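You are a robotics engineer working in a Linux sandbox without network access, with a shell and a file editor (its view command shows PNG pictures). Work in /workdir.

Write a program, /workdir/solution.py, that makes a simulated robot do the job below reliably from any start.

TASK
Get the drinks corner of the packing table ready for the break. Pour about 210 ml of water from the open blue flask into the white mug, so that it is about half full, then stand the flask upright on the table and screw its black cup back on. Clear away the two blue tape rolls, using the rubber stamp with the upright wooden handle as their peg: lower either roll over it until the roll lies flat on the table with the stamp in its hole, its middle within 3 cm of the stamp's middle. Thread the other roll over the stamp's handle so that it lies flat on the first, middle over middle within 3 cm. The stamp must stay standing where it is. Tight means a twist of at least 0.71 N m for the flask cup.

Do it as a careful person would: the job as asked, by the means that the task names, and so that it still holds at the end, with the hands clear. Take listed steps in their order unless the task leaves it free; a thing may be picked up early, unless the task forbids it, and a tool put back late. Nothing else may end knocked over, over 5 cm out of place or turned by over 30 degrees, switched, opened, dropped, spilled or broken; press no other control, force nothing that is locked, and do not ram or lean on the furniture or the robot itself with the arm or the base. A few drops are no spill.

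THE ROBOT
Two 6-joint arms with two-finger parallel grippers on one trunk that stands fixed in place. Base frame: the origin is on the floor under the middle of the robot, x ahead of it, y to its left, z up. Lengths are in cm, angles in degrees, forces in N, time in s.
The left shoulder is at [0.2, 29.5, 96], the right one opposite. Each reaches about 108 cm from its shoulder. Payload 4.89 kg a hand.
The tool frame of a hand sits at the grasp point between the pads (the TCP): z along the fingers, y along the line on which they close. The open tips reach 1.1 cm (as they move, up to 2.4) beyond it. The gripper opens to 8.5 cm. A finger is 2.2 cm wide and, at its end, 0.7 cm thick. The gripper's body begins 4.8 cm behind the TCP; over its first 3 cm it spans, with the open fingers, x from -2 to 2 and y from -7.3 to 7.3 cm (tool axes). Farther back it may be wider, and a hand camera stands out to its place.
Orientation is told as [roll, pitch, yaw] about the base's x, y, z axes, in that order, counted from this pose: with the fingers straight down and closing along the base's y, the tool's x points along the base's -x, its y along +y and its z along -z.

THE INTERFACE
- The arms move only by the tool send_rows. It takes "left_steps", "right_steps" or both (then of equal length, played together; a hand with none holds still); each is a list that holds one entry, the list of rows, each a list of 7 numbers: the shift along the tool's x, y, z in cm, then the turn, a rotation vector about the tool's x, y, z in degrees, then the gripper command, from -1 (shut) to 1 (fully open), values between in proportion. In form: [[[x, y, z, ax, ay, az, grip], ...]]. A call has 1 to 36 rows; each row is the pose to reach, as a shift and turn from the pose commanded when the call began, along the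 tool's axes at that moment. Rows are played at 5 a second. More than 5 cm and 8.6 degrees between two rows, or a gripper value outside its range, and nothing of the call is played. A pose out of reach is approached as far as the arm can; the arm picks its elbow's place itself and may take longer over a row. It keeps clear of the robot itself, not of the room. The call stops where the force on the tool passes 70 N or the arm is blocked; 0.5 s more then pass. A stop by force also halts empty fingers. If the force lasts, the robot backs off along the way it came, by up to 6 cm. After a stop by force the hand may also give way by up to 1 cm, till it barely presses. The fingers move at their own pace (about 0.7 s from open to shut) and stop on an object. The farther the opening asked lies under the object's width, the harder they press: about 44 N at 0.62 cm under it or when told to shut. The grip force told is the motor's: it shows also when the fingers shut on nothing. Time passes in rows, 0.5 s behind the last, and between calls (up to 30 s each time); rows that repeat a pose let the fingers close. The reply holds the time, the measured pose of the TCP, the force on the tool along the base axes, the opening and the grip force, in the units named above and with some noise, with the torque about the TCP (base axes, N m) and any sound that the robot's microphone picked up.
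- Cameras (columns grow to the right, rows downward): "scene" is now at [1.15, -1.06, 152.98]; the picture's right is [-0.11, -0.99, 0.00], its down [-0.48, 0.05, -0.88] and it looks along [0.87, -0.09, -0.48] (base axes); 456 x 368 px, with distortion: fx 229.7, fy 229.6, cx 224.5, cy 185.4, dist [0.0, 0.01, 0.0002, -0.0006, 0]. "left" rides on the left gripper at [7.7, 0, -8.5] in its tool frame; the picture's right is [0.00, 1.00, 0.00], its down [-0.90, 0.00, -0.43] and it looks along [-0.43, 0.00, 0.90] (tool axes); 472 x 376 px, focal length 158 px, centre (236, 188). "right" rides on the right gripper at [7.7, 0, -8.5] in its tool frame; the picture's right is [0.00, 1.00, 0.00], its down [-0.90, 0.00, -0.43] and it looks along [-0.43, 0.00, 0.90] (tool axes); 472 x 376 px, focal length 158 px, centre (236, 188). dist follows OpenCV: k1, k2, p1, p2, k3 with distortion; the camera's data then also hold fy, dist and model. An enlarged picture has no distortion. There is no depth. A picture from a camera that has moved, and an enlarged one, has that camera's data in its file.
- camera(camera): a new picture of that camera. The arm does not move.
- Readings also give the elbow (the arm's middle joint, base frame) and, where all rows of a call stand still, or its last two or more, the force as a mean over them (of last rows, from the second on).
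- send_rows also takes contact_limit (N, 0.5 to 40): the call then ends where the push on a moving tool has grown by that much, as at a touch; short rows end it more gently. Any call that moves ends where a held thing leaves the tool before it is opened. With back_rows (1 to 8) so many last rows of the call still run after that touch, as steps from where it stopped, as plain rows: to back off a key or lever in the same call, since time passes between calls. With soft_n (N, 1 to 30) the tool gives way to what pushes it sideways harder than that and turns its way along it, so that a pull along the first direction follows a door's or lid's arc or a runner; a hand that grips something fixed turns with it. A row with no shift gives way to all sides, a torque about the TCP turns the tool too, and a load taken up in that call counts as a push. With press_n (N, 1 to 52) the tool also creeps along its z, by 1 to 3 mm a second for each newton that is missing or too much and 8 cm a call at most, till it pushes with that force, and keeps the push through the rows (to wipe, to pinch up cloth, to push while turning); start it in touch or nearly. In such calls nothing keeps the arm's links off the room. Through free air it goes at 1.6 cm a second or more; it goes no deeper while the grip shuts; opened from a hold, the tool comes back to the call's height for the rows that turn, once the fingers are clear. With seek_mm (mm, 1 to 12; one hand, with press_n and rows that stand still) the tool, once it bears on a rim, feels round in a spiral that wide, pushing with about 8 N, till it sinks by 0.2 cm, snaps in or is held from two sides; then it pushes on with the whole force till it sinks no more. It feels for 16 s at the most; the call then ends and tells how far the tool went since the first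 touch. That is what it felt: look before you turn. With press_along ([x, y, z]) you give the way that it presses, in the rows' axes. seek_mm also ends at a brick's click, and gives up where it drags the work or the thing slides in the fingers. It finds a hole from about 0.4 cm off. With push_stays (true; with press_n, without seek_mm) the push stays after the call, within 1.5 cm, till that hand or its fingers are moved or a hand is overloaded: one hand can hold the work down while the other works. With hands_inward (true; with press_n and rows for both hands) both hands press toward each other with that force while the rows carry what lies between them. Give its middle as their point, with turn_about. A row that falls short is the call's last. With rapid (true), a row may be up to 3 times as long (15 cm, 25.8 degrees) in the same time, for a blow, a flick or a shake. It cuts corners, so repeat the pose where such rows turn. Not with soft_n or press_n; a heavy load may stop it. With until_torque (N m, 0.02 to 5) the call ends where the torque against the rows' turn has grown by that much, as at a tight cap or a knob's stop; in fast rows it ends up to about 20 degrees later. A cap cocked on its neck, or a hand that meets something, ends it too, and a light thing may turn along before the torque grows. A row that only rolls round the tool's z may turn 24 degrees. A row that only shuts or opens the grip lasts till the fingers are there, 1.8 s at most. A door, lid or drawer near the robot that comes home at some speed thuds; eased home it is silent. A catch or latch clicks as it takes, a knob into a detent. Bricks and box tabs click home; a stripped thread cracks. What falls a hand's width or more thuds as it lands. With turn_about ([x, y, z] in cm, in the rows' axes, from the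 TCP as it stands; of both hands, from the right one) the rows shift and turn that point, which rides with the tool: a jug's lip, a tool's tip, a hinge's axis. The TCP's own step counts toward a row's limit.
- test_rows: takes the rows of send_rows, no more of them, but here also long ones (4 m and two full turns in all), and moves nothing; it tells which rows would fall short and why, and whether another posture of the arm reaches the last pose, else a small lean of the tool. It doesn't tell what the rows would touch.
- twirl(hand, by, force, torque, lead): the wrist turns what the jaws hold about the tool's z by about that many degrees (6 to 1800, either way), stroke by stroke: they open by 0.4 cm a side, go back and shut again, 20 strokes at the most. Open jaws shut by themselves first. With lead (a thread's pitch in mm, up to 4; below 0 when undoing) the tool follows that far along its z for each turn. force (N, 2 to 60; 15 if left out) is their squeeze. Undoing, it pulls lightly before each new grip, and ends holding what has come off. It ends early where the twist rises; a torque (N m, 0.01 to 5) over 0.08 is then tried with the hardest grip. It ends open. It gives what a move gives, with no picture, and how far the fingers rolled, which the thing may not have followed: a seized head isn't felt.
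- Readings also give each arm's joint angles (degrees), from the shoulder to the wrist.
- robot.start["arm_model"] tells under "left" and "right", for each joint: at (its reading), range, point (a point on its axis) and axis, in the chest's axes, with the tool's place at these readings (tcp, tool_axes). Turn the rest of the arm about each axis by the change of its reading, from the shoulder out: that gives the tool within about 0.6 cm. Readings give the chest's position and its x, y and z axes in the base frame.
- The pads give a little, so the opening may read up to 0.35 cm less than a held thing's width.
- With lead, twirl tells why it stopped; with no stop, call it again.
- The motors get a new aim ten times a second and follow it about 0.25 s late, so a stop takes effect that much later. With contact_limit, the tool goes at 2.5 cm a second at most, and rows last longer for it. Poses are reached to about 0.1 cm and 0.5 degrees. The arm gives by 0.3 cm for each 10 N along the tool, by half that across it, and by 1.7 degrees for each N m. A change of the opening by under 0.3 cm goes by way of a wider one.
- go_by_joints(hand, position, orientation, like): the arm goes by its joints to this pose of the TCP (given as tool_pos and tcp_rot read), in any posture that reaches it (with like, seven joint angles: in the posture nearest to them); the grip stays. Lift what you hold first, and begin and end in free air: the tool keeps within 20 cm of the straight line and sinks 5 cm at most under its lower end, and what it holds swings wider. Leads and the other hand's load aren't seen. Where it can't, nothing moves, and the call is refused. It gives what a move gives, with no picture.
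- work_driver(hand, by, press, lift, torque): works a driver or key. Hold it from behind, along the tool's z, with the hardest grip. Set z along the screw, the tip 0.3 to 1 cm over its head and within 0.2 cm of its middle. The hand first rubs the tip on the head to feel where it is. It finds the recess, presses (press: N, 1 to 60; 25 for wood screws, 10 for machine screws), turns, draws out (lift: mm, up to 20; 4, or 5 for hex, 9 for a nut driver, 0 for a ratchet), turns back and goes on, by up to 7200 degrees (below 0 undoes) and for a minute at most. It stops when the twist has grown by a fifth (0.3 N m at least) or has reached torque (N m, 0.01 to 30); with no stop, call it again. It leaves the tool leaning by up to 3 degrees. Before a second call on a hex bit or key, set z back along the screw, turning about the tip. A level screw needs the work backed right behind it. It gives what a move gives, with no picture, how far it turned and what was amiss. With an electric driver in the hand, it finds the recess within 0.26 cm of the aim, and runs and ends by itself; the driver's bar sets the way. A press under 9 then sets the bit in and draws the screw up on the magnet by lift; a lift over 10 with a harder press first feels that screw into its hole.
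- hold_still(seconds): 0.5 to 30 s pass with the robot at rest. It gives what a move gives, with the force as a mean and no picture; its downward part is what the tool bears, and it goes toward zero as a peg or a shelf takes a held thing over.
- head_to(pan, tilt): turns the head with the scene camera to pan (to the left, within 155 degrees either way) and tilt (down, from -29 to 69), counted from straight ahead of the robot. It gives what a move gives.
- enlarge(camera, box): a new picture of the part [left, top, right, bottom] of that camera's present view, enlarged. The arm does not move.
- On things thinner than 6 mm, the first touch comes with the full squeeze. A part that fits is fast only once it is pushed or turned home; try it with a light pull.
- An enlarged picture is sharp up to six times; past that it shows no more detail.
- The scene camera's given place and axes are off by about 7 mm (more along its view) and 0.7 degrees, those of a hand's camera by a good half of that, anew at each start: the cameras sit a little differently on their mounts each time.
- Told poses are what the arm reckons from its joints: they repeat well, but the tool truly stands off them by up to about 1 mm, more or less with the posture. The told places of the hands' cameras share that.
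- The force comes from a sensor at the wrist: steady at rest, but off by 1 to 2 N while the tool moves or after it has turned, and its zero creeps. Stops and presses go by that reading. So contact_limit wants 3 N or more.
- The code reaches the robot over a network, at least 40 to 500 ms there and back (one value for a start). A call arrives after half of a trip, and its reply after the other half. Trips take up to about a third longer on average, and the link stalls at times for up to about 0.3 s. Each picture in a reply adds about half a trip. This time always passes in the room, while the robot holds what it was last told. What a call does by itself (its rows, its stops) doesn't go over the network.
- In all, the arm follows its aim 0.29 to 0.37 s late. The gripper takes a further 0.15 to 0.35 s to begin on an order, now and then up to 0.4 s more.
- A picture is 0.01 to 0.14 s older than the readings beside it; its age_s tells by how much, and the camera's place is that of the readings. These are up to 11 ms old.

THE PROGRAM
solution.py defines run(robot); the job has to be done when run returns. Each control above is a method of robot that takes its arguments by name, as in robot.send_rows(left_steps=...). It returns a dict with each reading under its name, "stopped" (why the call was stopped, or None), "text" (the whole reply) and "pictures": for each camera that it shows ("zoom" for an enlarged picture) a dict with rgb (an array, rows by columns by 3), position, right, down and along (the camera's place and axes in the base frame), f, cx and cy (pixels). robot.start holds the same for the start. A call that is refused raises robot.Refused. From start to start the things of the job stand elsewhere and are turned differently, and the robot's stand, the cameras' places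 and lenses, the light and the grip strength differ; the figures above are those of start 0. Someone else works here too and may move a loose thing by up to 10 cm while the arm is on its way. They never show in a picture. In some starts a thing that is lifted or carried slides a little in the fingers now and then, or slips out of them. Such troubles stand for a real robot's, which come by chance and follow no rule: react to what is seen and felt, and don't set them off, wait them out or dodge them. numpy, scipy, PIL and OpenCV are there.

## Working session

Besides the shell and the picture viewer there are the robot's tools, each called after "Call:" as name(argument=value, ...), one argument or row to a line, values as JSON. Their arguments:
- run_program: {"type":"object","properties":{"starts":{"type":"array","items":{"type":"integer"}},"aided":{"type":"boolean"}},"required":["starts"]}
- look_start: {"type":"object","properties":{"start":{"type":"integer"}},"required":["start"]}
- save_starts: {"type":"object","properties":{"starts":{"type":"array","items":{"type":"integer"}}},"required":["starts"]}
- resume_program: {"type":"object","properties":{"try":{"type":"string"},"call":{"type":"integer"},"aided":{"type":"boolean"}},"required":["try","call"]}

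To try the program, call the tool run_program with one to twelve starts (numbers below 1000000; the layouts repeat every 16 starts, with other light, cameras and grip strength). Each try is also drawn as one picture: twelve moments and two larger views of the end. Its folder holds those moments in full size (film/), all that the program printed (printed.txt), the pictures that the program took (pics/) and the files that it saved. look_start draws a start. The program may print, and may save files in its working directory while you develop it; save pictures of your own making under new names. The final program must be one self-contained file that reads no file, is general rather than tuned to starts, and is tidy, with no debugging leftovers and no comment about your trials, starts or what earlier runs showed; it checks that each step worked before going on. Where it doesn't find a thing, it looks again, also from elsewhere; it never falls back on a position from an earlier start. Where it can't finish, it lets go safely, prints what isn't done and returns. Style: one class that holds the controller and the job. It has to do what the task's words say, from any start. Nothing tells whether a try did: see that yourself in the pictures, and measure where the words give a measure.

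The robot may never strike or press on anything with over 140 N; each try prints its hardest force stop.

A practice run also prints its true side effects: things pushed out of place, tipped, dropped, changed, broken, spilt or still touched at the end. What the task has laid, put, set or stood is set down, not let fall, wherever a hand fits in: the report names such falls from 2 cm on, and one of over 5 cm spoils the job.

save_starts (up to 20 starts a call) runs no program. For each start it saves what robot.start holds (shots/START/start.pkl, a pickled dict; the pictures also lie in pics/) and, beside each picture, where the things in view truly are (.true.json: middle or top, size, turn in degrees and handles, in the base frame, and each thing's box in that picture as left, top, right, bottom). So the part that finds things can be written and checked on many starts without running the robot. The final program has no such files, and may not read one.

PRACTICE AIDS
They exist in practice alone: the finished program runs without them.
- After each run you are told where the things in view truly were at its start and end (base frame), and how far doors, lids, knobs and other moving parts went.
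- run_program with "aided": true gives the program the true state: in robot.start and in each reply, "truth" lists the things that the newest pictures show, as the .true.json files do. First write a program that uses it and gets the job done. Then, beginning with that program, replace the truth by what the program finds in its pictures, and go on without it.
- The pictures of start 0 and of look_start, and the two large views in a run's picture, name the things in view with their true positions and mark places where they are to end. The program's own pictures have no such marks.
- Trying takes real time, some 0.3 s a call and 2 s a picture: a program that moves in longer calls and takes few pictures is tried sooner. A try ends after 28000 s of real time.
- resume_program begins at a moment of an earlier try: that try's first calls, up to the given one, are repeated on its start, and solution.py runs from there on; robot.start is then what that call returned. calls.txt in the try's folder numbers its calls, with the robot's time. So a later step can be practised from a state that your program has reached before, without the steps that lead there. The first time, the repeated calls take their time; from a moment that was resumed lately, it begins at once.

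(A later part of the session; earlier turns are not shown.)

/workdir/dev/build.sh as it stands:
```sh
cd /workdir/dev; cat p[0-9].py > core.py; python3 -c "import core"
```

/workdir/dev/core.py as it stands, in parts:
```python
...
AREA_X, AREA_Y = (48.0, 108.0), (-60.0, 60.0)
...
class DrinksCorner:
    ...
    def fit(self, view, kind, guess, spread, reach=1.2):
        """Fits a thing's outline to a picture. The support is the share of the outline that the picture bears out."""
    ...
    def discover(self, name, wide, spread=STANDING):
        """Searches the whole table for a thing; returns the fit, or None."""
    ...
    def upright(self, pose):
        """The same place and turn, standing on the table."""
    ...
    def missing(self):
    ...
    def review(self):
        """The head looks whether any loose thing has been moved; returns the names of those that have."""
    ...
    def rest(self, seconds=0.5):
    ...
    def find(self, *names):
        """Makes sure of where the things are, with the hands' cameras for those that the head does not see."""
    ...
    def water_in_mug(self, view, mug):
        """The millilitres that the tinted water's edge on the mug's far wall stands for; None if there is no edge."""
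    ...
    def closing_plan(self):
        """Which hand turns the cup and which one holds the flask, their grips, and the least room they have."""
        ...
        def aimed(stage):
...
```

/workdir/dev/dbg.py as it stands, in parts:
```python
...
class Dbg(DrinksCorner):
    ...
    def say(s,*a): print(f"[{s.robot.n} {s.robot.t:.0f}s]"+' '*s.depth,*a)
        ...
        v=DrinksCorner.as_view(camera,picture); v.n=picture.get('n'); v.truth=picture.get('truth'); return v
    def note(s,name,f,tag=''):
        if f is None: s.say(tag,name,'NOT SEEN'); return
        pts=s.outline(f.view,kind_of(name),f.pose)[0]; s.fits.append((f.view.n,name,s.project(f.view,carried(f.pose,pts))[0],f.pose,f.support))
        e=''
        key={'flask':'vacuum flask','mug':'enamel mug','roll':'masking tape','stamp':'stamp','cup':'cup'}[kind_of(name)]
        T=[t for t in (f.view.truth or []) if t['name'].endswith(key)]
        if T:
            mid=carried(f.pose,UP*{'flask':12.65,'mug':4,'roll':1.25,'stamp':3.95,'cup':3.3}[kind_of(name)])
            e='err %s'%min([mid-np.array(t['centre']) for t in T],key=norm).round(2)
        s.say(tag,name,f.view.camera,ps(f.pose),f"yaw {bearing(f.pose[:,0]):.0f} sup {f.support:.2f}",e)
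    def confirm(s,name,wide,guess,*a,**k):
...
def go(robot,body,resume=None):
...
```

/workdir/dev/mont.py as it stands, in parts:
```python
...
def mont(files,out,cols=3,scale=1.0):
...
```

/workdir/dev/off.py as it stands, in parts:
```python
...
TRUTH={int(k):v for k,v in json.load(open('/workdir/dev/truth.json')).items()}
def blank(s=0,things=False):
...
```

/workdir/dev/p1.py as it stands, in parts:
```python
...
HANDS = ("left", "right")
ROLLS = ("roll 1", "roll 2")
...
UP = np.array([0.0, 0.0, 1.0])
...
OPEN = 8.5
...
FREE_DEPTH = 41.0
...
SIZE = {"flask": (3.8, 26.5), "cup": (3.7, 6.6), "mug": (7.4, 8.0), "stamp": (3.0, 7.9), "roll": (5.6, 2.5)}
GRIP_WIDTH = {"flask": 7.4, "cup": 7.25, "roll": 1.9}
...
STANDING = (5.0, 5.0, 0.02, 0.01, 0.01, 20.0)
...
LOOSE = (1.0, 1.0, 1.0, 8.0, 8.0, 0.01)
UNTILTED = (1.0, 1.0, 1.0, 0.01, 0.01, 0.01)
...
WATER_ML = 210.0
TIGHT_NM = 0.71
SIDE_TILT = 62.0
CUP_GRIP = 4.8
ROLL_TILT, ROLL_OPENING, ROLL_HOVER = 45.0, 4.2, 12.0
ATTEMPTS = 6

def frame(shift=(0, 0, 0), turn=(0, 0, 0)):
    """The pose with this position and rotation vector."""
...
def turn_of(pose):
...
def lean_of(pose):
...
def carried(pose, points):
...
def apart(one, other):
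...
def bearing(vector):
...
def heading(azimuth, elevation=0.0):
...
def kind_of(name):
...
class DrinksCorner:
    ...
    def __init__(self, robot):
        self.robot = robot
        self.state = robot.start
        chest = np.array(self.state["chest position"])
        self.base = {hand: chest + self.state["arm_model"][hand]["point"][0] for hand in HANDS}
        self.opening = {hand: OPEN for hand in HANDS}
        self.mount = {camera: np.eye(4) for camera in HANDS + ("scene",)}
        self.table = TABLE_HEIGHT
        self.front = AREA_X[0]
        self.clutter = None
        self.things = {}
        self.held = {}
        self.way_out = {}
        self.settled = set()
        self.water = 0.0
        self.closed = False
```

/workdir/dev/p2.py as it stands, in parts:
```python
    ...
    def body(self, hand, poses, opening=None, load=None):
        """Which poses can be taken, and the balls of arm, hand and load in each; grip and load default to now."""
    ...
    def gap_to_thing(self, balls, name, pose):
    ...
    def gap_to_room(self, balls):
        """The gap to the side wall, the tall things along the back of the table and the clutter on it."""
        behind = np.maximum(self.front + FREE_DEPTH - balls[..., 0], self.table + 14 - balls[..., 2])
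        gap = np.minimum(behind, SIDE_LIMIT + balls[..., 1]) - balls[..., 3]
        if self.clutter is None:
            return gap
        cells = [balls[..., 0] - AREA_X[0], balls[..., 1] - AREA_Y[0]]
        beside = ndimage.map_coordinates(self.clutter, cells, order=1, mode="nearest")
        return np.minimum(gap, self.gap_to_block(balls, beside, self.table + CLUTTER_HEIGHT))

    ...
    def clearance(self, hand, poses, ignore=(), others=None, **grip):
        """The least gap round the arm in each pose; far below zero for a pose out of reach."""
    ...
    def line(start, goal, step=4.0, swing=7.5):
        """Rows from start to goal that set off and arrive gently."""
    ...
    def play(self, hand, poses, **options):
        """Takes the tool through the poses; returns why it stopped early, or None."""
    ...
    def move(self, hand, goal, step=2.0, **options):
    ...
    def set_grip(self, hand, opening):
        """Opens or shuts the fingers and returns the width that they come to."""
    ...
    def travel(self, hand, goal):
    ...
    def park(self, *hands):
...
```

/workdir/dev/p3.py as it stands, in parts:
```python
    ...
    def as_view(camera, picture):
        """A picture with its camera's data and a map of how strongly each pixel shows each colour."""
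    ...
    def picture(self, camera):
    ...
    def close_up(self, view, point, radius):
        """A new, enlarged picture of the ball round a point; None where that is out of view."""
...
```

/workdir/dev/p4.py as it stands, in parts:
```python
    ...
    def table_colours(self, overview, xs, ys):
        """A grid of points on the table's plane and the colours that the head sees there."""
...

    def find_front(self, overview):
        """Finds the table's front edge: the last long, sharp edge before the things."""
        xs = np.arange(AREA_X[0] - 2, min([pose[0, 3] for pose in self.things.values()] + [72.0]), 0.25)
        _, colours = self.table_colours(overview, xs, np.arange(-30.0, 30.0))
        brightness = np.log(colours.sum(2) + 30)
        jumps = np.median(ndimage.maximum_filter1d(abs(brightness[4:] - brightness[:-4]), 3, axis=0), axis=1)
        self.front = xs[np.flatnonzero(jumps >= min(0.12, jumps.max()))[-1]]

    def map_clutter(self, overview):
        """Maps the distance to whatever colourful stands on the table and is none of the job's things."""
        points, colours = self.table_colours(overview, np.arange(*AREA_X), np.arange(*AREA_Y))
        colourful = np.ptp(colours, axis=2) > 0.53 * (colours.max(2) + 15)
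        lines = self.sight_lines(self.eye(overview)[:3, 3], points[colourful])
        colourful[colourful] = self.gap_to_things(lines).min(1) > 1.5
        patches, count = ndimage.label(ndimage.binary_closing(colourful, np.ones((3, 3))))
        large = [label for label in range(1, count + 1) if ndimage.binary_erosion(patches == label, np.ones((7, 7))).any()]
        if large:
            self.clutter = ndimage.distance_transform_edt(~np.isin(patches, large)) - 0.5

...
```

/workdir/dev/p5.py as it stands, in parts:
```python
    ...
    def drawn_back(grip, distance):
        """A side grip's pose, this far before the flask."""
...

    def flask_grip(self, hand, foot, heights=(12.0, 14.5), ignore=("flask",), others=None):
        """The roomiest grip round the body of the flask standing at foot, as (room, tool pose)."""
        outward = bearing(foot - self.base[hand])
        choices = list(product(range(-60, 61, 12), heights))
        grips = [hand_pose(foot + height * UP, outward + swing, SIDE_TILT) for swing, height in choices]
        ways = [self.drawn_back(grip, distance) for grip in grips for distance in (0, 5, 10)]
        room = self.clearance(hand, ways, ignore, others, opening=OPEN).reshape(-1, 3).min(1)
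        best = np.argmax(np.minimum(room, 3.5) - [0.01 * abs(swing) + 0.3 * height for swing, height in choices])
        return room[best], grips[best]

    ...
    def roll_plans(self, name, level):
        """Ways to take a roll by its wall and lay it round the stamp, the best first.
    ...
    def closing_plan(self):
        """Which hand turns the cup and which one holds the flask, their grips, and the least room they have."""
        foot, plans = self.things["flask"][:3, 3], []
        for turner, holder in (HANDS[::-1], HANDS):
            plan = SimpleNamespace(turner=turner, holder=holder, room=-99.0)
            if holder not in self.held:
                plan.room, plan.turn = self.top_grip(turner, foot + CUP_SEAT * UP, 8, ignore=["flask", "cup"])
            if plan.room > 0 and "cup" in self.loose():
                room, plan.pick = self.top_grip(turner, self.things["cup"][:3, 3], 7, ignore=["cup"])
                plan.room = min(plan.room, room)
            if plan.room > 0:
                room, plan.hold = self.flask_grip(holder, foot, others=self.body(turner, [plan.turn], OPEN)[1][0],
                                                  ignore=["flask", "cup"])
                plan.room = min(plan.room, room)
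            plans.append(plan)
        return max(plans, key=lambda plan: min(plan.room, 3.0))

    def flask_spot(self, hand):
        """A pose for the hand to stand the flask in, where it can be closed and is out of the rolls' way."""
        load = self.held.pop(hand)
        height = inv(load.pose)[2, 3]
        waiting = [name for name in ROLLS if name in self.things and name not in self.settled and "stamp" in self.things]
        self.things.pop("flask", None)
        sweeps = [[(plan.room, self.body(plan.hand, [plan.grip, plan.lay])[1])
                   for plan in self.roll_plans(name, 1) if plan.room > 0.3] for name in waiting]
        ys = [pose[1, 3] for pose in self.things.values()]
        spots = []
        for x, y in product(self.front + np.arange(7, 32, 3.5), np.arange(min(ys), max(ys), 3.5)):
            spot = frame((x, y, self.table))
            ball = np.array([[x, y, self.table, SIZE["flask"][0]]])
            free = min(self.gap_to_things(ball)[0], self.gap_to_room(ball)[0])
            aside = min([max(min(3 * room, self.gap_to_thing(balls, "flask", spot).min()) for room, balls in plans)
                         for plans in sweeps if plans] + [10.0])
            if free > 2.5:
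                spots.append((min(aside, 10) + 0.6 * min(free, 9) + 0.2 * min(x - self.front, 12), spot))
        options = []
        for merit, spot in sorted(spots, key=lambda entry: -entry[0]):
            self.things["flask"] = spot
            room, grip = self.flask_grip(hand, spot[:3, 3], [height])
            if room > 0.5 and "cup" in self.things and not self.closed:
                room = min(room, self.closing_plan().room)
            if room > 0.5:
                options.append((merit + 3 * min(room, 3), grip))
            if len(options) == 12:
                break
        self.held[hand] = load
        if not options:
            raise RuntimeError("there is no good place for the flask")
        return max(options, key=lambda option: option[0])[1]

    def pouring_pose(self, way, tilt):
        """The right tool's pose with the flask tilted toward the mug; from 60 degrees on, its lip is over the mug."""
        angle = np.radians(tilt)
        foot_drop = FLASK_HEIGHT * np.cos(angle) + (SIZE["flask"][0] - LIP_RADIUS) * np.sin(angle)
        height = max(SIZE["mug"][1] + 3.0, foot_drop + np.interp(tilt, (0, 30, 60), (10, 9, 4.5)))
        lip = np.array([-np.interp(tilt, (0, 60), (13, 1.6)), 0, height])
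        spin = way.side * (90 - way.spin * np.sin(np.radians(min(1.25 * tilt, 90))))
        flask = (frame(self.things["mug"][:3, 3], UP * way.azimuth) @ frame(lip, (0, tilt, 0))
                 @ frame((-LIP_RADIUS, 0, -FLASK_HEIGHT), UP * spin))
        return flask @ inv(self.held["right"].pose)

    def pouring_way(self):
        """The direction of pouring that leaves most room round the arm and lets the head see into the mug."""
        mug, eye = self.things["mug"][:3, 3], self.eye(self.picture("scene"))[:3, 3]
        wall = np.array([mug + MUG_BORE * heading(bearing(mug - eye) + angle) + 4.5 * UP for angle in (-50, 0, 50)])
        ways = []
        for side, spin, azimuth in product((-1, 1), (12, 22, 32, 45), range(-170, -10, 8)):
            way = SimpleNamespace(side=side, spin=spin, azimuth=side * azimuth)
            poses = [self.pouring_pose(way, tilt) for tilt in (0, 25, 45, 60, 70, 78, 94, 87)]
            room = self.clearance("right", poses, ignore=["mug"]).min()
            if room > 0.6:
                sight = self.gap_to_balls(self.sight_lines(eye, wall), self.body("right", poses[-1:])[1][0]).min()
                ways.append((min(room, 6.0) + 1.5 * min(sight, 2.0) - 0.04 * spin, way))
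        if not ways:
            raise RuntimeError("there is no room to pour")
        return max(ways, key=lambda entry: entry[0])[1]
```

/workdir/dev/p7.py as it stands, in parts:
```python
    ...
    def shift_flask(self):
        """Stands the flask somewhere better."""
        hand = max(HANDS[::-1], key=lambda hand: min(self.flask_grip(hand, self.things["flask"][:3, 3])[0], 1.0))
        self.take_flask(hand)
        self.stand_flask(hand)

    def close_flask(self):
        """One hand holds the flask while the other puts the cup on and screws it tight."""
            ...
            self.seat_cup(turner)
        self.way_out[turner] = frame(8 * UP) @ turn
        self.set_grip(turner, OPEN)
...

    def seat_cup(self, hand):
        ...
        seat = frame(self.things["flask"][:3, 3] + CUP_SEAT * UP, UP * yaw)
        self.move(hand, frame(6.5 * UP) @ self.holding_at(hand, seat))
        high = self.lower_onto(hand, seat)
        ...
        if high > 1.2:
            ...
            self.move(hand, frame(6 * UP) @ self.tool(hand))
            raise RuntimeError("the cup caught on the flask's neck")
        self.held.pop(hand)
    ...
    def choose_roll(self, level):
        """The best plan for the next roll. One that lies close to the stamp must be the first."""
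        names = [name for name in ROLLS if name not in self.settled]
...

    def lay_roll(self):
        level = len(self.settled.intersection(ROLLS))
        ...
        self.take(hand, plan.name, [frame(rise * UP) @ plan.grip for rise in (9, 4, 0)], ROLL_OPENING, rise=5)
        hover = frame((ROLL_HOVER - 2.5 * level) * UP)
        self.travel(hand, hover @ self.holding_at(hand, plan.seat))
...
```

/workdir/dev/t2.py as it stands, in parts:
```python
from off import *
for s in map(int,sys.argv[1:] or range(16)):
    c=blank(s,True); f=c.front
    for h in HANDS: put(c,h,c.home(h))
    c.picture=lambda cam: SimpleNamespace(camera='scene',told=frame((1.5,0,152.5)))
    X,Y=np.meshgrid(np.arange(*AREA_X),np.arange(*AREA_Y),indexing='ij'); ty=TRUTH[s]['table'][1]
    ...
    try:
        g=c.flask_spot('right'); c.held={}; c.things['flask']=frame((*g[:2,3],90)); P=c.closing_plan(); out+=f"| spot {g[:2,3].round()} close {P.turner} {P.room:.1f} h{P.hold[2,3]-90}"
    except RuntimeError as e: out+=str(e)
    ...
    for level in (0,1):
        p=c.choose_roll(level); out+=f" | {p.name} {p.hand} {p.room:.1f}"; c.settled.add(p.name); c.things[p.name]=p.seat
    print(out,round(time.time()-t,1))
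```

View /tmp/m.png

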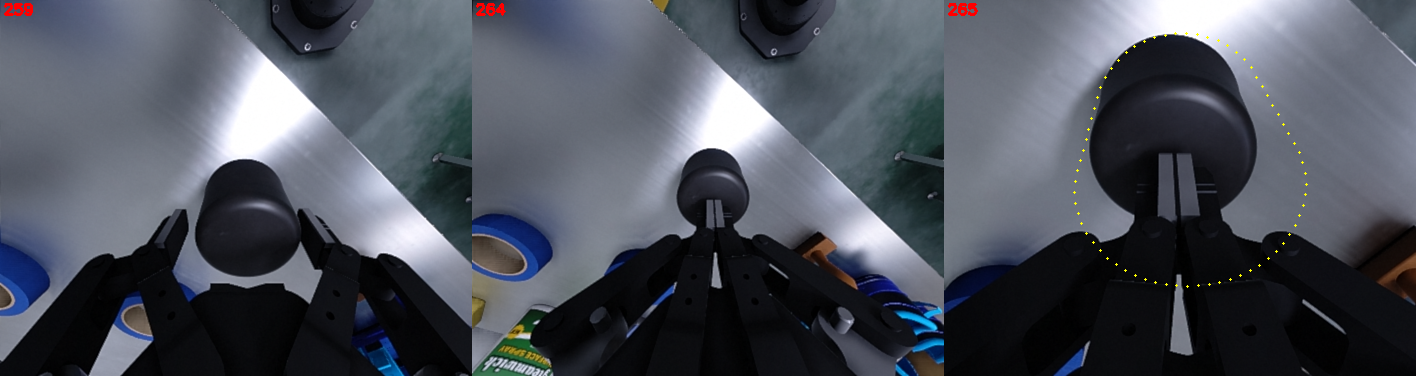

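```bash
cd /workdir/dev && cat > p6.py <<'E'
    # ---------------------------------------------------------------- handling the things

    def check_place(self, name, *cameras):
        """Refines a thing's place with the first camera that sees it; it must not have been moved."""
        known, wides = self.things[name], []
        found = None
        for camera in cameras:
            if not found:
                wides.append(self.picture(camera))
                found = self.confirm(name, wides[-1], known, least=0.4)
        for wide in wides:
            found = found or self.discover(name, wide)
        if not found:
            del self.things[name]
            raise RuntimeError(f"the {kind_of(name)} is not to be seen in its place")
        self.things[name] = self.upright(found.pose)
        if apart(found.pose, known) > 1.2:
            raise RuntimeError(f"the {kind_of(name)} is no longer where it was")

    def reach_for(self, hand, name, stages, opening):
        """Takes the open hand through the stages to a thing, looking at it from each, and grips it in the last."""
        planned = self.things[name][:3, 3]
        self.opening[hand] = opening
        self.travel(hand, stages[0])
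        self.way_out[hand] = stages[0][:3, 3] - stages[-1][:3, 3]
        for stage in stages[1:] + stages[-1:]:
            self.check_place(name, hand, "scene")
            if self.move(hand, frame(self.things[name][:3, 3] - planned) @ stage, contact_limit=6):
                raise RuntimeError(f"the hand touched something on its way to the {kind_of(name)}")
        if abs(self.set_grip(hand, 0) - GRIP_WIDTH[kind_of(name)]) > 0.6:
            self.set_grip(hand, opening)
            raise RuntimeError(f"the fingers missed the {kind_of(name)}")

    def take(self, hand, name, stages, opening, rise):
        """Grips a thing, lifts it and makes sure that it has come along."""
        pose = inv(stages[-1]) @ frame(self.things[name][:3, 3], UP * bearing(-stages[-1][:, 0]))
        self.reach_for(hand, name, stages, opening)
        self.held[hand] = SimpleNamespace(name=name, pose=pose, first_pose=pose, origin=self.tool(hand) @ pose,
                                          opening=opening, sure=True)
        self.move(hand, frame(rise * UP) @ self.tool(hand), step=1.2)
        self.check_load(hand)

    def has_lost_load(self, hand):
        return self.state[hand + "_opening"] < GRIP_WIDTH[kind_of(self.held[hand].name)] - 0.9

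    def check_load(self, hand, tolerance=0.3):
        """Looks how the held thing sits in the fingers; True if it has slid by more than the tolerance."""
        load = self.held[hand]
        kind, wide = kind_of(load.name), self.picture(hand)
        expected = self.tool(hand) @ load.pose
        view = kind != "flask" and self.close_up(wide, carried(expected, UP * SIZE[kind][1] / 2), 6.5) or wide
        fits = [self.fit(view, kind, expected, UNTILTED if kind == "cup" else LOOSE, reach) for reach in (0.6, 1.2, 2.4)]
        found = max(fits, key=lambda found: found.support)
        self.note(load.name, found, "in hand", hand)
        foot_shown = kind != "flask" or (found.points[:, 2] < 1.31).sum() > 3
        if self.has_lost_load(hand) or found.support < 0.35 or not foot_shown:
            load.sure = False
            raise RuntimeError(f"the {kind} has slipped")
        ends = [0 * UP, SIZE[kind][1] * UP]
        slid = norm(carried(found.pose, ends) - carried(expected, ends), axis=1).max() > tolerance
        if slid:
            load.pose = inv(self.tool(hand)) @ found.pose
        return slid

    def holding_at(self, hand, pose, rise=0.0):
        """The tool pose that brings the held thing this high above a pose."""
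        return frame(rise * UP) @ pose @ inv(self.held[hand].pose)

    def lower_onto(self, hand, seat):
        """Lowers the held thing toward its seat until it bears; returns how high above the seat that is."""
        touched = self.move(hand, self.holding_at(hand, seat, -1.5), step=0.25, contact_limit=4)
        if not touched or self.has_lost_load(hand):
            raise RuntimeError(f"the {kind_of(self.held[hand].name)} found nothing to bear on")
        return (self.tool(hand) @ self.held[hand].pose)[2, 3] - seat[2, 3]

    def release(self, hand, opening):
        """Lets go of the held thing and takes the hand clear of it."""
        load, tool = self.held.pop(hand), self.tool(hand)
        self.things[load.name] = self.upright(tool @ load.pose)
        self.way_out[hand] = -10 * heading(bearing(tool[:, 2])) if load.name == "flask" else 11 * UP
        self.set_grip(hand, opening)
        self.withdraw(hand)

    def withdraw(self, hand):
        if hand in self.way_out:
            self.move(hand, frame(self.way_out.pop(hand)) @ self.tool(hand), step=1.5)

    def set_down(self, hand):
        """Sets the held thing down on a free part of the table."""
        load = self.held[hand]
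        self.review()
        spot = self.flask_spot(hand) if load.name == "flask" and self.poured else self.spare_spot(hand)
        rise = 3.0 if load.sure else 7.0
        self.travel(hand, self.holding_at(hand, spot, rise))
        if load.sure and self.check_load(hand):
            self.move(hand, self.holding_at(hand, spot, rise))
        if self.lower_onto(hand, spot) > rise - 1:
            raise RuntimeError(f"the {kind_of(load.name)} touched something above the table")
        self.release(hand, load.opening)
        self.check_place(load.name, hand, "scene")

    # ---------------------------------------------------------------- the water

    def take_flask(self, hand):
        room, grip = self.flask_grip(hand, self.things["flask"][:3, 3])
        if room < LEAST_ROOM:
            raise RuntimeError("there is no room to grip the flask")
        self.take(hand, "flask", [self.drawn_back(grip, distance) for distance in (10, 5, 0)], OPEN, rise=4)

    def tilt_flask(self, way, goal):
        count = int(abs(goal - way.tilt) / 3.5) + 1
        shares = np.sin(np.linspace(0, np.pi / 2, count + 1)[1:]) ** 2
        poses = [self.pouring_pose(way, way.tilt + share * (goal - way.tilt)) for share in shares]
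        stopped = self.play("right", self.line(self.tool("right"), poses[0])[:-1] + poses)
        way.tilt = lean_of(self.tool("right") @ self.held["right"].pose) if stopped else goal
        if stopped:
            raise RuntimeError(f"the flask could not be tilted ({stopped})")

    def mug_view(self):
        """The head's close look at the mug, which must still stand where the water is aimed."""
        mug = self.things["mug"]
        found = self.fit(self.close_up(self.picture("scene"), carried(mug, 6 * UP), 6), "mug", mug, STANDING, 0.8)
        self.note("mug", found, "watch")
        if found.support < 0.3 or apart(found.pose, mug) > 0.8:
            raise RuntimeError("the mug is no longer where it was")
        return found

    def pour(self):
        """Tilts the flask over the mug little by little, while the head watches the water rise."""
        if "right" not in self.held:
            self.find("flask", "mug")
            self.take_flask("right")
        way = self.pouring_way()
        self.travel("right", self.pouring_pose(way, 0))
        self.check_load("right")
        self.check_place("mug", "scene")
        try:
            for tilt in (55, 74):
                self.tilt_flask(way, tilt)
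                self.check_load("right", 0.6)
                self.mug_view()
            self.rest(3.0)
            unpoured = self.state["right_mean force"][2] - self.water / 102
            while self.water < WATER_ML - 10:
                if way.tilt > 100:
                    raise RuntimeError("the flask has run dry")
                self.tilt_flask(way, way.tilt + (2.0 if way.tilt < 82 else np.clip((WATER_ML - self.water) / 60, 0.15, 1)))
                self.rest(3.0)
                mug = self.mug_view()
                seen = self.water_in_mug(mug.view, mug.pose)
                weighed = 102 * (self.state["right_mean force"][2] - unpoured)
                self.say("LEVEL", round(way.tilt, 2), seen and round(seen), round(weighed), np.round(self.debug_level, 3).tolist(), mug.view.n)
                self.water = seen or max(self.water, weighed - 50)
                self.check_load("right", 1.0)
            self.poured = True
        finally:
            if not self.has_lost_load("right"):
                self.tilt_flask(way, 0)

    def stand_flask(self):
        if "right" in self.held:
            self.set_down("right")
        self.find("flask")

E
python3 - <<'E'
p=open('p7.py').read()
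p=p.replace("self.stand_flask(hand)","self.set_down(hand)\n        self.park(hand)").replace("< 0.3:","< LEAST_ROOM:")
p=p.replace("self.way_out[turner] = frame(8 * UP) @ turn","self.way_out[turner] = 8 * UP")
p=p.replace("frame(6.5 * UP) @ self.holding_at(hand, seat)","self.holding_at(hand, seat, 6.5)")
p=p.replace('''            raise RuntimeError("the cup caught''','''            self.held[hand].sure = False
            raise RuntimeError("the cup caught''')
a=p.index("        hover = frame(")
p=p[:a]+'''        hover = ROLL_HOVER - 2.5 * level
        self.travel(hand, self.holding_at(hand, plan.seat, hover))
        self.check_place("stamp", hand, "scene")
        self.check_load(hand, 0)
        seat = frame(self.things["stamp"][:3, 3] - stamp[:3, 3]) @ plan.seat
        self.move(hand, self.holding_at(hand, seat, hover - 2.5))
        self.check_load(hand, 0)
        high = self.lower_onto(hand, seat)
        self.say("roll down at", high, self.state[hand + "_force"])
        if high > 0.8:
            self.move(hand, self.holding_at(hand, seat, hover))
            raise RuntimeError("the roll caught on the stamp")
        self.release(hand, 2.8)
        found = self.confirm(plan.name, self.picture(hand), seat, LOOSE)
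        self.confirm("stamp", self.picture(hand), stamp, least=0.1)
        self.things[plan.name] = seat
        self.settled.add(plan.name)
        self.park(hand)

    # ---------------------------------------------------------------- the job

    def recover(self, keep_load):
        """Frees the hands and draws them back, so that a step can start afresh."""
        self.rest(1.0)
        for hand in sorted(HANDS, key=lambda hand: -self.tool(hand)[2, 3]):
            if hand in self.held and self.has_lost_load(hand):
                self.release(hand, self.held[hand].opening)
            elif hand not in self.held:
                self.set_grip(hand, self.opening[hand] or OPEN)
                self.withdraw(hand)
        self.park(*[hand for hand in HANDS if hand not in self.held])
        for hand, load in list(self.held.items()):
            self.review()
            if not (keep_load and load.sure) or self.missing():
                self.set_down(hand)
                self.park(hand)

    def succeeds(self, what, action, *arguments):
        try:
            action(*arguments)
        except (RuntimeError, self.robot.Refused) as trouble:
            print(f"While trying to {what}: {trouble}.")
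            return False
        return True

    def do_job(self):
        steps = [("look over the table", self.survey), ("pour the water", self.pour),
                 ("stand the flask on the table", self.stand_flask), ("screw the cup on", self.close_flask),
                 ("lay the first roll round the stamp", self.lay_roll), ("lay the second roll on it", self.lay_roll)]
        failures = 0
        while steps and failures < ATTEMPTS:
            if self.succeeds(*steps[0]):
                steps, failures = steps[1:], 0
            else:
                failures += 1
                self.succeeds("clear the hands", self.recover, failures % 2 == 1)
        print("Not done: " + "; ".join(what for what, _ in steps) + "." if steps else "The drinks corner is ready.")
'''
open('p7.py','w').write(p)
p=open('p1.py').read()
p=p.replace("ATTEMPTS = 6","LEAST_ROOM = 0.2\nATTEMPTS = 8").replace("        self.closed = False\n","        self.poured = False\n        self.closed = False\n").replace("SIDE_TILT = 62.0","FLASK_GRIP, SIDE_TILT = 11.5, 62.0")
open('p1.py','w').write(p)
p=open('p2.py').read()
p=p.replace('''        behind = np.maximum(self.front + FREE_DEPTH - balls[..., 0],''','''        back = max([self.front + FREE_DEPTH] + [pose[0, 3] + 6 for pose in self.things.values()])
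        behind = np.maximum(back - balls[..., 0],''')
open('p2.py','w').write(p)
p=open('p5.py').read()
p=p.replace("heights=(12.0, 14.5), ignore","heights=(FLASK_GRIP,), ignore")
p=p.replace('''self.flask_grip(holder, foot, others=self.body(turner, [plan.turn], OPEN)[1][0],
                                                  ignore=["flask", "cup"])''','''self.flask_grip(holder, foot, (FLASK_GRIP, FLASK_GRIP + 3), ["flask", "cup"],
                                                  others=self.body(turner, [plan.turn], OPEN)[1][0])''')
p=p.replace("way = SimpleNamespace(side=side, spin=spin, azimuth=side * azimuth)","way = SimpleNamespace(side=side, spin=spin, azimuth=side * azimuth, tilt=0.0)")
p=p.replace("1.5 * min(sight, 2.0) - 0.04 * spin, way","1.5 * min(sight, 2.0) - 0.04 * spin - 0.005 * abs(azimuth + 90), way")
p=p.replace('"""A pose for the hand to stand the flask in, where','"""A place for the held flask where').replace("        height = inv(load.pose)[2, 3]\n","")
p=p.replace("self.flask_grip(hand, spot[:3, 3], [height])","self.flask_grip(hand, spot[:3, 3])").replace("options.append((merit + 3 * min(room, 3), grip))","options.append((merit + 3 * min(room, 3), spot @ frame(turn=UP * bearing(grip[:, 2]))))")
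p=p.replace('''    def pouring_pose(''','''    def spare_spot(self, hand):
        """A free place for the held thing, at or near the one that it came from."""
        load = self.held[hand]
        shifts = np.array(list(product(range(-9, 10, 3), range(-9, 10, 3), [0])))
        shifts = shifts[(shifts[:, 0] >= 0) | (shifts[:, 0] + load.origin[0, 3] > self.front + 8)]
        room = self.clearance(hand, [self.holding_at(hand, frame(shift) @ load.origin) for shift in shifts])
        return frame(shifts[np.argmax(np.minimum(room, LEAST_ROOM) - 0.05 * norm(shifts, axis=1))]) @ load.origin

    def pouring_pose(''')
open('p5.py','w').write(p)
p=open('dbg.py').read()
p=p.replace("def note(s,name,f,tag=''):","def note(s,name,f,tag='',hand=None):")
p=p.replace("""        s.say(tag,name,f.view.camera""","""            if hand:
                t=min(T,key=lambda t:norm(mid-t['centre'])); ld=s.held[hand]; nom=s.tool(hand)@ld.first_pose
                e+=f" TRUE slid {(np.array(t['centre'])-carried(nom,carried(inv(f.pose),mid))).round(1)} tilt {t['tilt']} vs {lean_of(nom):.0f}"
        if hand: e+=f" open {s.state[hand+'_opening']} rel {turn_of(inv(s.tool(hand)@s.held[hand].first_pose)@f.pose).round(1)}"
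        s.say(tag,name,f.view.camera""")
open('dbg.py','w').write(p)
p=open('t2.py').read()
p=p.replace("c.things['flask']=frame((*g[:2,3],90))","c.things['flask']=g").replace("""{p.room:.1f}"; c.settled""","""{p.room:.1f}"+why(c,p,level); c.settled""")
p=p.replace("for s in map(","""def why(c,p,level):
    if p.room>2: return ''
    o=''
    for tag,P,ig,kw in (('pick',[frame(UP*r)@p.grip for r in (0,4,9)],[p.name],dict(opening=ROLL_OPENING)),('lay',[frame(UP*r)@p.lay for r in (0,5,10)],['stamp',p.name]+list(ROLLS)*level,dict(opening=2.8,load=SimpleNamespace(name=p.name,pose=inv(p.lay)@p.seat)))):
        B=c.body(p.hand,P,**kw)[1]
        G={n:c.gap_to_thing(B,n,q) for n,q in c.things.items() if n not in ig}|{'room':c.gap_to_room(B)}
        for n,g in G.items():
            if g.min()<2: i=np.unravel_index(g.argmin(),g.shape); o+=f" ({tag} {n} {g.min():.1f} {B[i].round()})"
    return o
for s in map(""")
open('t2.py','w').write(p)
E
sh build.sh; python3 t2.py
```

```text
0 grip 4.5 az38 h12| pour -1 90 22| spot [ 64. -17.] close right 3.6 h11.5 | roll 1 left 3.8 | roll 2 left 5.7 0.6
1 grip 12.4 az26 h12| pour -1 90 22| spot [ 61. -21.] close right 3.6 h11.5 | roll 1 left 4.1 | roll 2 left 3.7 0.6
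2 grip 4.9 az18 h12| pour -1 90 22| spot [ 66. -25.] close right 3.8 h11.5 | roll 2 left 4.8 | roll 1 left 4.0 0.7
3 grip 9.1 az32 h12| pour -1 74 12| spot [ 72. -24.] close right 3.5 h11.5 | roll 2 left 3.1 | roll 1 left 0.2 (pick stamp 0.8 [79. 22. 97.  2.]) (pick roll 2 0.5 [81. 21. 95.  2.]) (pick room 0.2 [77. 32. 94.  2.]) 0.7
4 grip 3.1 az-9 h12| pour -1 90 12there is no good place for the flask | roll 1 left 3.6 | roll 2 left 2.1 0.7
5 grip 4.8 az10 h12| pour -1 90 12| spot [ 75. -18.] close right 3.5 h11.5 | roll 2 left 3.0 | roll 1 left 3.0 0.5
6 grip 3.4 az19 h12| pour -1 74 32| spot [ 68. -29.] close right 3.5 h11.5 | roll 1 left 2.7 | roll 2 left 2.7 0.4
7 grip 8.3 az29 h12| pour -1 90 22| spot [ 64. -23.] close right 2.9 h11.5 | roll 1 left 0.5 (lay room 1.1 [ 93.  19. 101.   2.]) | roll 2 left 0.5 (lay room 0.5 [ 93.  19. 104.   2.]) 0.4
8 grip 8.7 az22 h12| pour -1 74 12| spot [ 66. -24.] close right 3.5 h11.5 | roll 2 left 5.4 | roll 1 left 3.3 0.5
9 grip 3.6 az70 h12| pour -1 90 12| spot [ 75. -29.] close right 3.6 h11.5 | roll 2 left 3.9 | roll 1 left 1.6 (pick roll 2 1.6 [72. 24. 94.  2.]) (pick room 1.6 [ 62.  36. 104.   5.]) 0.7
10 grip 3.8 az4 h12| pour -1 90 22| spot [68. -4.] close right 1.7 h11.5 | roll 2 right 3.3 | roll 1 left 3.4 0.5
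11 grip 3.9 az4 h12| pour -1 90 22| spot [72. 13.] close left 3.3 h11.5 | roll 2 right 2.0 | roll 1 right 1.2 (pick mug 1.2 [ 75. -15. 104.   5.]) (lay flask 1.2 [68. 19. 97.  2.]) 0.7
12 grip 8.9 az31 h12| pour -1 90 22| spot [ 61. -20.] close right 3.6 h11.5 | roll 1 left 2.0 (lay room 2.0 [ 53.  38. 103.   5.]) | roll 2 left 2.6 0.6
13 grip 4.3 az50 h12| pour -1 90 12| spot [61. -5.] close left 3.4 h11.5 | roll 1 left 2.5 | roll 2 left 2.5 0.6
14 grip 4.1 az21 h12| pour -1 90 12| spot [ 78. -30.] close right 3.0 h11.5 | roll 1 left 0.7 (lay room 0.7 [ 62.  36. 103.   5.]) | roll 2 left 1.0 (lay room 1.0 [83. 37. 94.  2.]) 0.5
15 grip 10.4 az29 h12| pour -1 82 32| spot [ 64. -25.] close right 3.8 h11.5 | roll 2 left 4.4 | roll 1 left 3.3 0.4
```

```bash
cd /workdir/dev && cat > t5.py <<'E'
from off import *
s=4
c=blank(s,True); f=c.front
X,Y=np.meshgrid(np.arange(*AREA_X),np.arange(*AREA_Y),indexing='ij'); ty=TRUTH[s]['table'][1]
c.clutter=ndimage.distance_transform_edt(~((X>f+3)&(X<f+33)&(Y>ty-3.5)))-.5
for x in f+np.arange(7,32,3.5):
    o=''
    for y in np.arange(-38,20,4):
        c.things['flask']=frame((x,y,90)); foot=np.array([x,y,90.])
        o+=f" {max(-9,c.flask_grip('right',foot)[0]):2.0f}/{max(-9,c.flask_grip('left',foot,(11.5,14.5),['flask','cup'])[0]):2.0f}/{max(-9,c.closing_plan().room):2.0f}"
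    print(x,o)
E
python3 t5.py; cd ..; python3 - <<'E'
import sys,pickle,glob; sys.path.insert(0,'dev')
from mont import mont
mont([pickle.load(open(glob.glob(f'/workdir/runs/0[01][09]_start{s+16}/log.pkl')[0],'rb'))[0]['rgb'][60:290,:] for s in range(16)],'/tmp/m.png',4)
E
```

```text
66.0   4/ 3/ 3  2/ 3/ 4  2/ 4/ 4  2/ 3/ 4  2/ 5/ 2  2/ 5/ 2  2/ 4/-1  3/ 4/-2  4/ 7/-2  5/10/-2  4/10/ 0  4/ 8/-4  4/ 6/-6  4/ 5/-4  4/ 5/-1
69.5   3/ 5/ 4  2/ 5/ 4  2/ 4/ 4  2/ 3/ 2  2/ 4/ 2  2/ 5/ 2  2/ 4/-0  3/ 4/-2  4/ 7/-2  4/10/-9  4/ 9/-9  4/ 6/-4  4/ 4/-7  4/ 3/-4  4/ 3/-0
73.0   4/ 2/ 2  2/ 2/ 2  2/ 2/ 2  2/ 4/ 2  2/ 4/ 2  2/ 5/ 2  2/ 4/ 1  4/ 4/-9  4/ 7/-9  3/10/-9  4/ 7/-9  4/ 5/-9  4/ 3/-9  3/ 5/-2  3/ 5/ 1
76.5   4/ 2/ 2  3/ 2/ 1  2/ 5/ 2  2/ 5/ 2  2/ 4/ 2  2/ 5/-9  3/ 3/-9  5/ 5/-9  4/ 8/-9  4/ 8/-9  3/ 6/-9  4/ 4/-9  4/ 3/-9  3/ 5/-9  2/ 6/-9
80.0   4/-9/-9  4/ 2/-9  4/ 5/-9  3/ 3/-9  3/ 3/-9  3/ 3/-9  4/ 5/-9  3/ 6/-9  3/ 7/-9  4/ 7/-9  5/ 5/-9  6/ 4/-9  4/ 4/-9  3/ 3/-9  3/ 4/-9
83.5   4/-9/-9  4/-9/-9  3/ 3/-9  4/ 3/-9  3/ 4/-9  4/ 4/-9  4/ 4/-9  4/ 4/-9  5/ 4/-9  7/ 6/-9  6/ 4/-9  5/ 4/-9  4/ 4/-9  4/ 3/-9  3/ 3/-9
87.0   4/-9/-9  5/-9/-9  4/-9/-9  5/ 4/-9  4/ 4/-9  4/ 5/-9  4/ 5/-9  3/ 4/-9  6/ 5/-9  6/ 3/-9  5/ 4/-9  4/ 4/-9  4/ 4/-9  4/ 4/-9  4/ 3/-9
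90.5   6/-9/-9  4/-9/-9  5/-9/-9  5/-9/-9  4/ 5/-9  4/ 4/-9  4/ 5/-9  3/ 6/-9  3/ 4/-9  3/ 5/-9  3/ 3/-9  3/ 4/-9  3/ 3/-9  2/ 4/-9  3/ 4/-9
```

View /tmp/m.png

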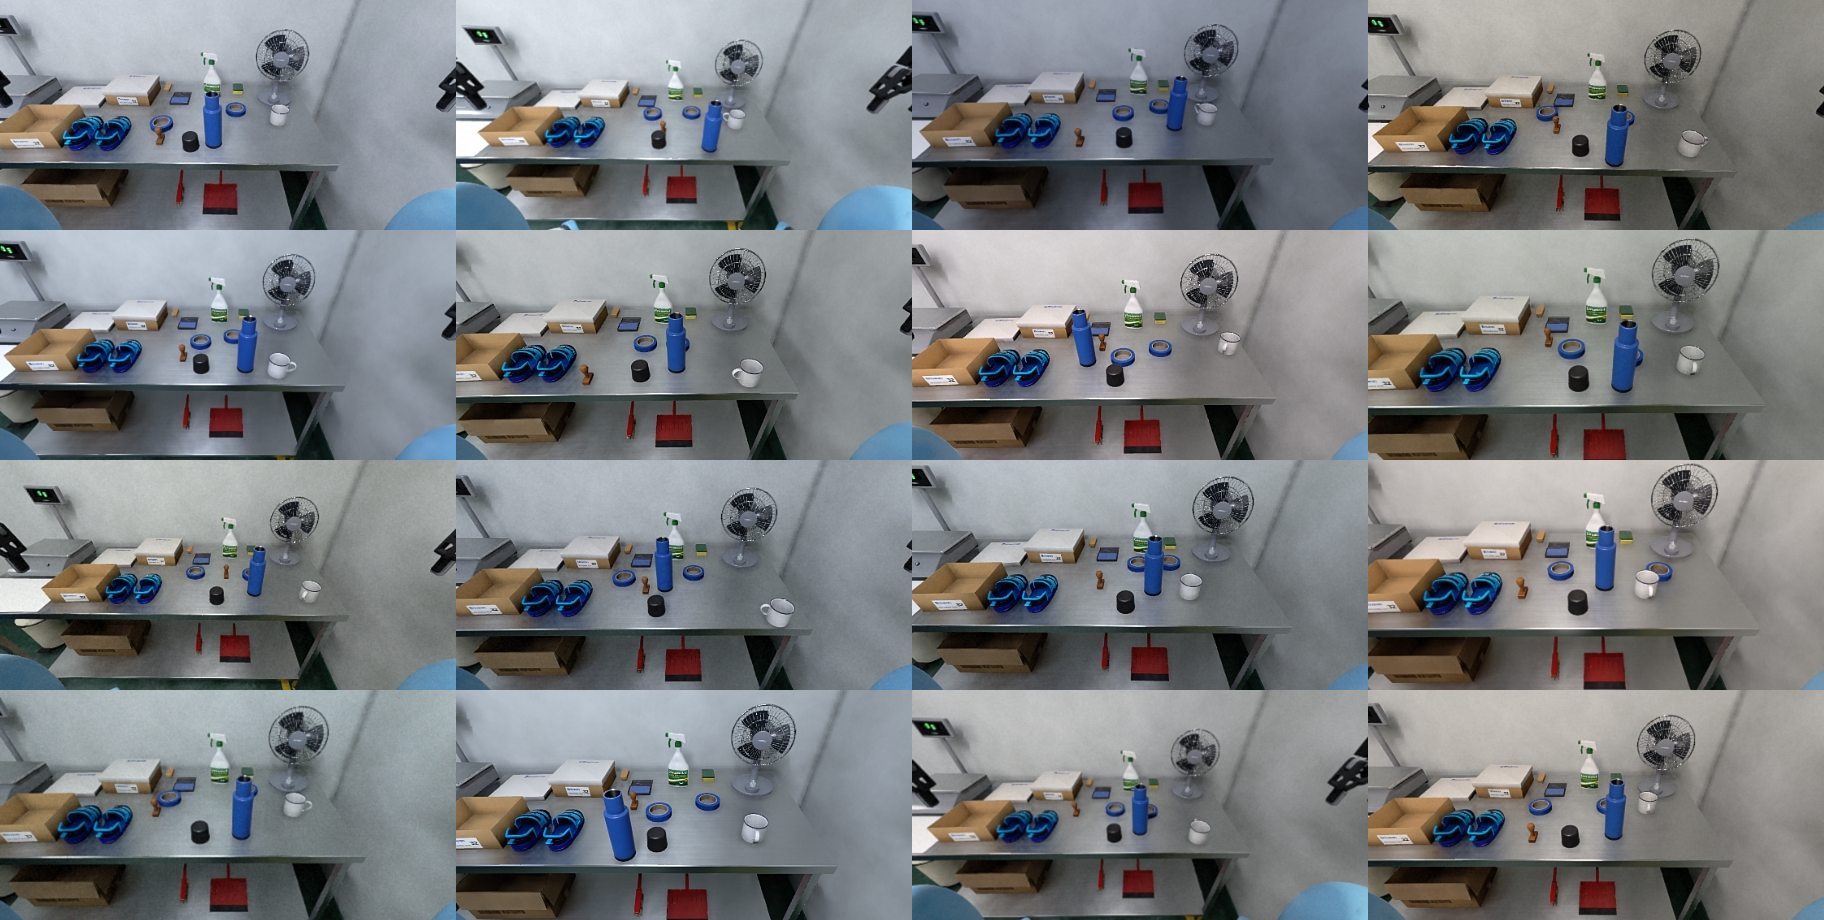

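```bash
cd /workdir/dev && python3 - <<'E'
p=open('p4.py').read()
a=p.index("    def find_front"); b=p.index("    def map_clutter")
p=p[:a]+'''    def find_front(self, overview):
        """Finds the table's front edge, the last long and sharp one before the things, and its right end."""
        xs = np.arange(AREA_X[0] - 2, min([pose[0, 3] for pose in self.things.values()] + [72.0]), 0.25)
        ys = np.arange(AREA_Y[0], 30.0)
        brightness = np.log(self.table_colours(overview, xs, ys)[1].sum(2) + 30)
        jumps = ndimage.maximum_filter1d(abs(brightness[4:] - brightness[:-4]), 3, axis=0)
        typical = np.median(jumps[:, ys > -30], axis=1)
        row = np.flatnonzero(typical >= min(0.12, typical.max()))[-1]
        along = ndimage.median_filter(jumps[max(row - 8, 0):row + 3].max(0), 3)
        self.front = xs[row]
        self.right_end = ys[(along < 0.08) & (ys < 0)].max(initial=ys[0])

'''+p[b:]
open('p4.py','w').write(p)
p=open('p1.py').read()
p=p.replace("        self.clutter = None\n","        self.right_end = 0.0\n        self.clutter = None\n")
open('p1.py','w').write(p)
p=open('p2.py').read()
p=p.replace("pose[0, 3] + 6 for","pose[0, 3] + 8 for")
open('p2.py','w').write(p)
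p=open('p5.py').read()
p=p.replace("ys = [pose[1, 3] for pose in self.things.values()]","ys = [pose[1, 3] for pose in self.things.values()] + [self.right_end + 9]")
open('p5.py','w').write(p)
p=open('p7.py').read()
a=p.index('        """The best plan for the next roll.'); b=p.index("    def lay_roll")
p=p[:a]+'''        """The best plan for the next roll; the one nearer to the stamp goes first, as it may be in the way."""
        names = sorted(set(ROLLS) - self.settled, key=lambda name: apart(self.things[name], self.things["stamp"]))
        return max((self.roll_plans(name, level)[0] for name in names), key=lambda plan: min(plan.room, LEAST_ROOM))

'''+p[b:]
open('p7.py','w').write(p)
p=open('t2.py').read()
p=p.replace("    c.picture=","""    L=pickle.load(open(glob.glob(f'/workdir/runs/0[01][09]_start{s+16}/log.pkl')[0],'rb'))
    w=c.as_view('scene',L[0]); w.tiles=[c.as_view('scene',p) for p in L if p['tag'].startswith('tile')]
    c.find_front(w); print(round(c.front-f,1),c.right_end-TRUTH[s]['table'][1]+94.5,end=' : '); c.front=f
    c.picture=""")
open('t2.py','w').write(p)
E
sh build.sh; python3 t2.py
```

```text
0.0 0.5 : 0 grip 4.5 az38 h12| pour -1 90 22| spot [ 68. -12.] close right 3.2 h11.5 | roll 1 left 3.8 | roll 2 left 3.5 0.7
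0.0 1.5 : 1 grip 12.4 az26 h12| pour -1 90 22| spot [ 61. -20.] close right 3.4 h11.5 | roll 1 left 4.1 | roll 2 left 3.7 0.7
-1.5 -1.5 : 2 grip 4.9 az18 h12| pour -1 90 22| spot [ 66. -46.] close right 3.8 h11.5 | roll 1 right 4.8 | roll 2 left 4.8 0.8
-1.5 1.5 : 3 grip 9.1 az32 h12| pour -1 74 12| spot [ 68. -22.] close right 3.4 h11.5 | roll 1 left 2.0 (pick room 2.0 [ 94.  20. 101.   1.]) | roll 2 left 4.5 0.8
0.2 0.5 : 4 grip 3.1 az-9 h12| pour -1 90 12| spot [ 66. -42.] close right 2.7 h11.5 | roll 1 left 3.6 | roll 2 left 3.5 1.0
1.8 0.5 : 5 grip 4.8 az10 h12| pour -1 90 12| spot [ 78. -34.] close right 3.0 h11.5 | roll 1 left 3.0 | roll 2 left 3.0 0.9
-0.8 -4.5 : 6 grip 3.4 az19 h12| pour -1 74 32| spot [ 68. -30.] close right 3.5 h11.5 | roll 1 left 2.7 | roll 2 left 2.7 0.7
-1.2 0.5 : 7 grip 8.3 az29 h12| pour -1 90 22| spot [ 61. -47.] close right 3.4 h11.5 | roll 1 right 2.1 | roll 2 left 2.1 0.8
-1.8 -1.5 : 8 grip 8.7 az22 h12| pour -1 74 12| spot [ 66. -24.] close right 3.8 h11.5 | roll 2 left 5.4 | roll 1 right 3.5 0.9
-1.8 -3.5 : 9 grip 3.6 az70 h12| pour -1 90 12| spot [ 75. -28.] close right 3.6 h11.5 | roll 1 left 1.7 (pick stamp 1.7 [73. 22. 94.  2.]) (lay room 1.9 [ 54.  36. 103.   5.]) | roll 2 left 4.6 0.9
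0.8 -0.5 : 10 grip 3.8 az4 h12| pour -1 90 22| spot [ 68. -44.] close right 3.0 h11.5 | roll 1 right 3.8 | roll 2 right 4.0 1.0
1.8 -0.5 : 11 grip 3.9 az4 h12| pour -1 90 22| spot [61. -6.] close left 2.9 h11.5 | roll 1 left 2.3 | roll 2 right 2.3 1.0
0.8 -4.5 : 12 grip 8.9 az31 h12| pour -1 90 22| spot [ 64. -47.] close right 3.8 h11.5 | roll 1 left 2.0 (lay room 2.0 [ 53.  38. 103.   5.]) | roll 2 left 2.6 0.7
-2.0 -3.5 : 13 grip 4.3 az50 h12| pour -1 90 12| spot [ 64. -46.] close right 3.5 h11.5 | roll 1 left 4.5 | roll 2 left 4.5 0.7
-0.8 1.5 : 14 grip 4.1 az21 h12| pour -1 90 12| spot [ 78. -34.] close right 3.1 h11.5 | roll 1 left 0.7 (lay room 0.7 [ 62.  36. 103.   5.]) | roll 2 left 1.0 (lay room 1.0 [83. 37. 94.  2.]) 0.7
-1.5 -3.5 : 15 grip 10.4 az29 h12| pour -1 82 32| spot [ 68. -42.] close right 3.8 h11.5 | roll 1 left 4.2 | roll 2 left 4.4 0.5
```

```bash
cd /workdir/dev && python3 - <<'E'
p=open('p5.py').read()
p=p.replace("[self.right_end + 9]","[self.right_end + 12]")
p=p.replace("0.2 * min(x - self.front, 12), spot))","0.2 * from_edges, spot))").replace("            if free > 2.5:\n","            from_edges = min(x - self.front, 12) + min(y - self.right_end, 20)\n            if free > 2.5:\n")
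open('p5.py','w').write(p)
E
sh build.sh; python3 t2.py | cut -d'|' -f3- | cut -c1-100; cd ..; cat > solution.py <<'E'
import sys; sys.path.insert(0,'/workdir/dev')
from dbg import *
def run(robot): go(robot,Dbg.do_job)
E
cat > dev/sum.sh <<'E'
for d in /workdir/runs/$1*; do echo "== $(basename $d)"; grep -E "While|Not done|ready|Error|END|SOUND|left the tool|down at|closing|roll plan" $d/out.txt | cut -c1-150; grep LEVEL $d/out.txt | tail -2; done
E
```

```text
 spot [ 68. -13.] close right 3.6 h11.5 | roll 1 left 3.8 | roll 2 left 4.0 0.7
 spot [ 61. -20.] close right 3.6 h11.5 | roll 1 left 4.1 | roll 2 left 3.7 0.6
 spot [ 66. -25.] close right 3.8 h11.5 | roll 1 left 4.0 | roll 2 left 4.8 0.5
 spot [ 68. -22.] close right 3.8 h11.5 | roll 1 left 2.0 (pick room 2.0 [ 94.  20. 101.   1.]) | ro
 spot [ 66. -39.] close right 3.1 h11.5 | roll 1 left 3.6 | roll 2 left 3.5 0.6
 spot [ 75. -16.] close right 3.5 h11.5 | roll 1 left 3.0 | roll 2 left 3.0 0.6
 spot [ 68. -30.] close right 3.5 h11.5 | roll 1 left 2.7 | roll 2 left 2.7 0.5
 spot [ 64. -23.] close right 3.2 h11.5 | roll 1 left 2.1 | roll 2 left 2.1 0.6
 spot [ 66. -25.] close right 3.8 h11.5 | roll 2 left 5.4 | roll 1 right 4.0 0.6
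 spot [ 75. -26.] close right 3.6 h11.5 | roll 1 left 1.7 (pick stamp 1.7 [73. 22. 94.  2.]) (lay ro
 spot [ 68. -42.] close right 3.5 h11.5 | roll 1 right 3.8 | roll 2 right 4.0 1.0
 spot [61. -6.] close left 3.3 h11.5 | roll 1 left 2.3 | roll 2 right 2.3 1.1
 spot [ 61. -23.] close right 3.6 h11.5 | roll 1 left 2.0 (lay room 2.0 [ 53.  38. 103.   5.]) | rol
 spot [ 64. -43.] close right 4.3 h11.5 | roll 1 left 4.5 | roll 2 left 4.5 1.1
 spot [ 78. -31.] close right 3.1 h11.5 | roll 1 left 0.7 (lay room 0.7 [ 62.  36. 103.   5.]) | rol
 spot [ 68. -36.] close right 3.6 h11.5 | roll 1 left 4.2 | roll 2 left 4.4 0.5
```

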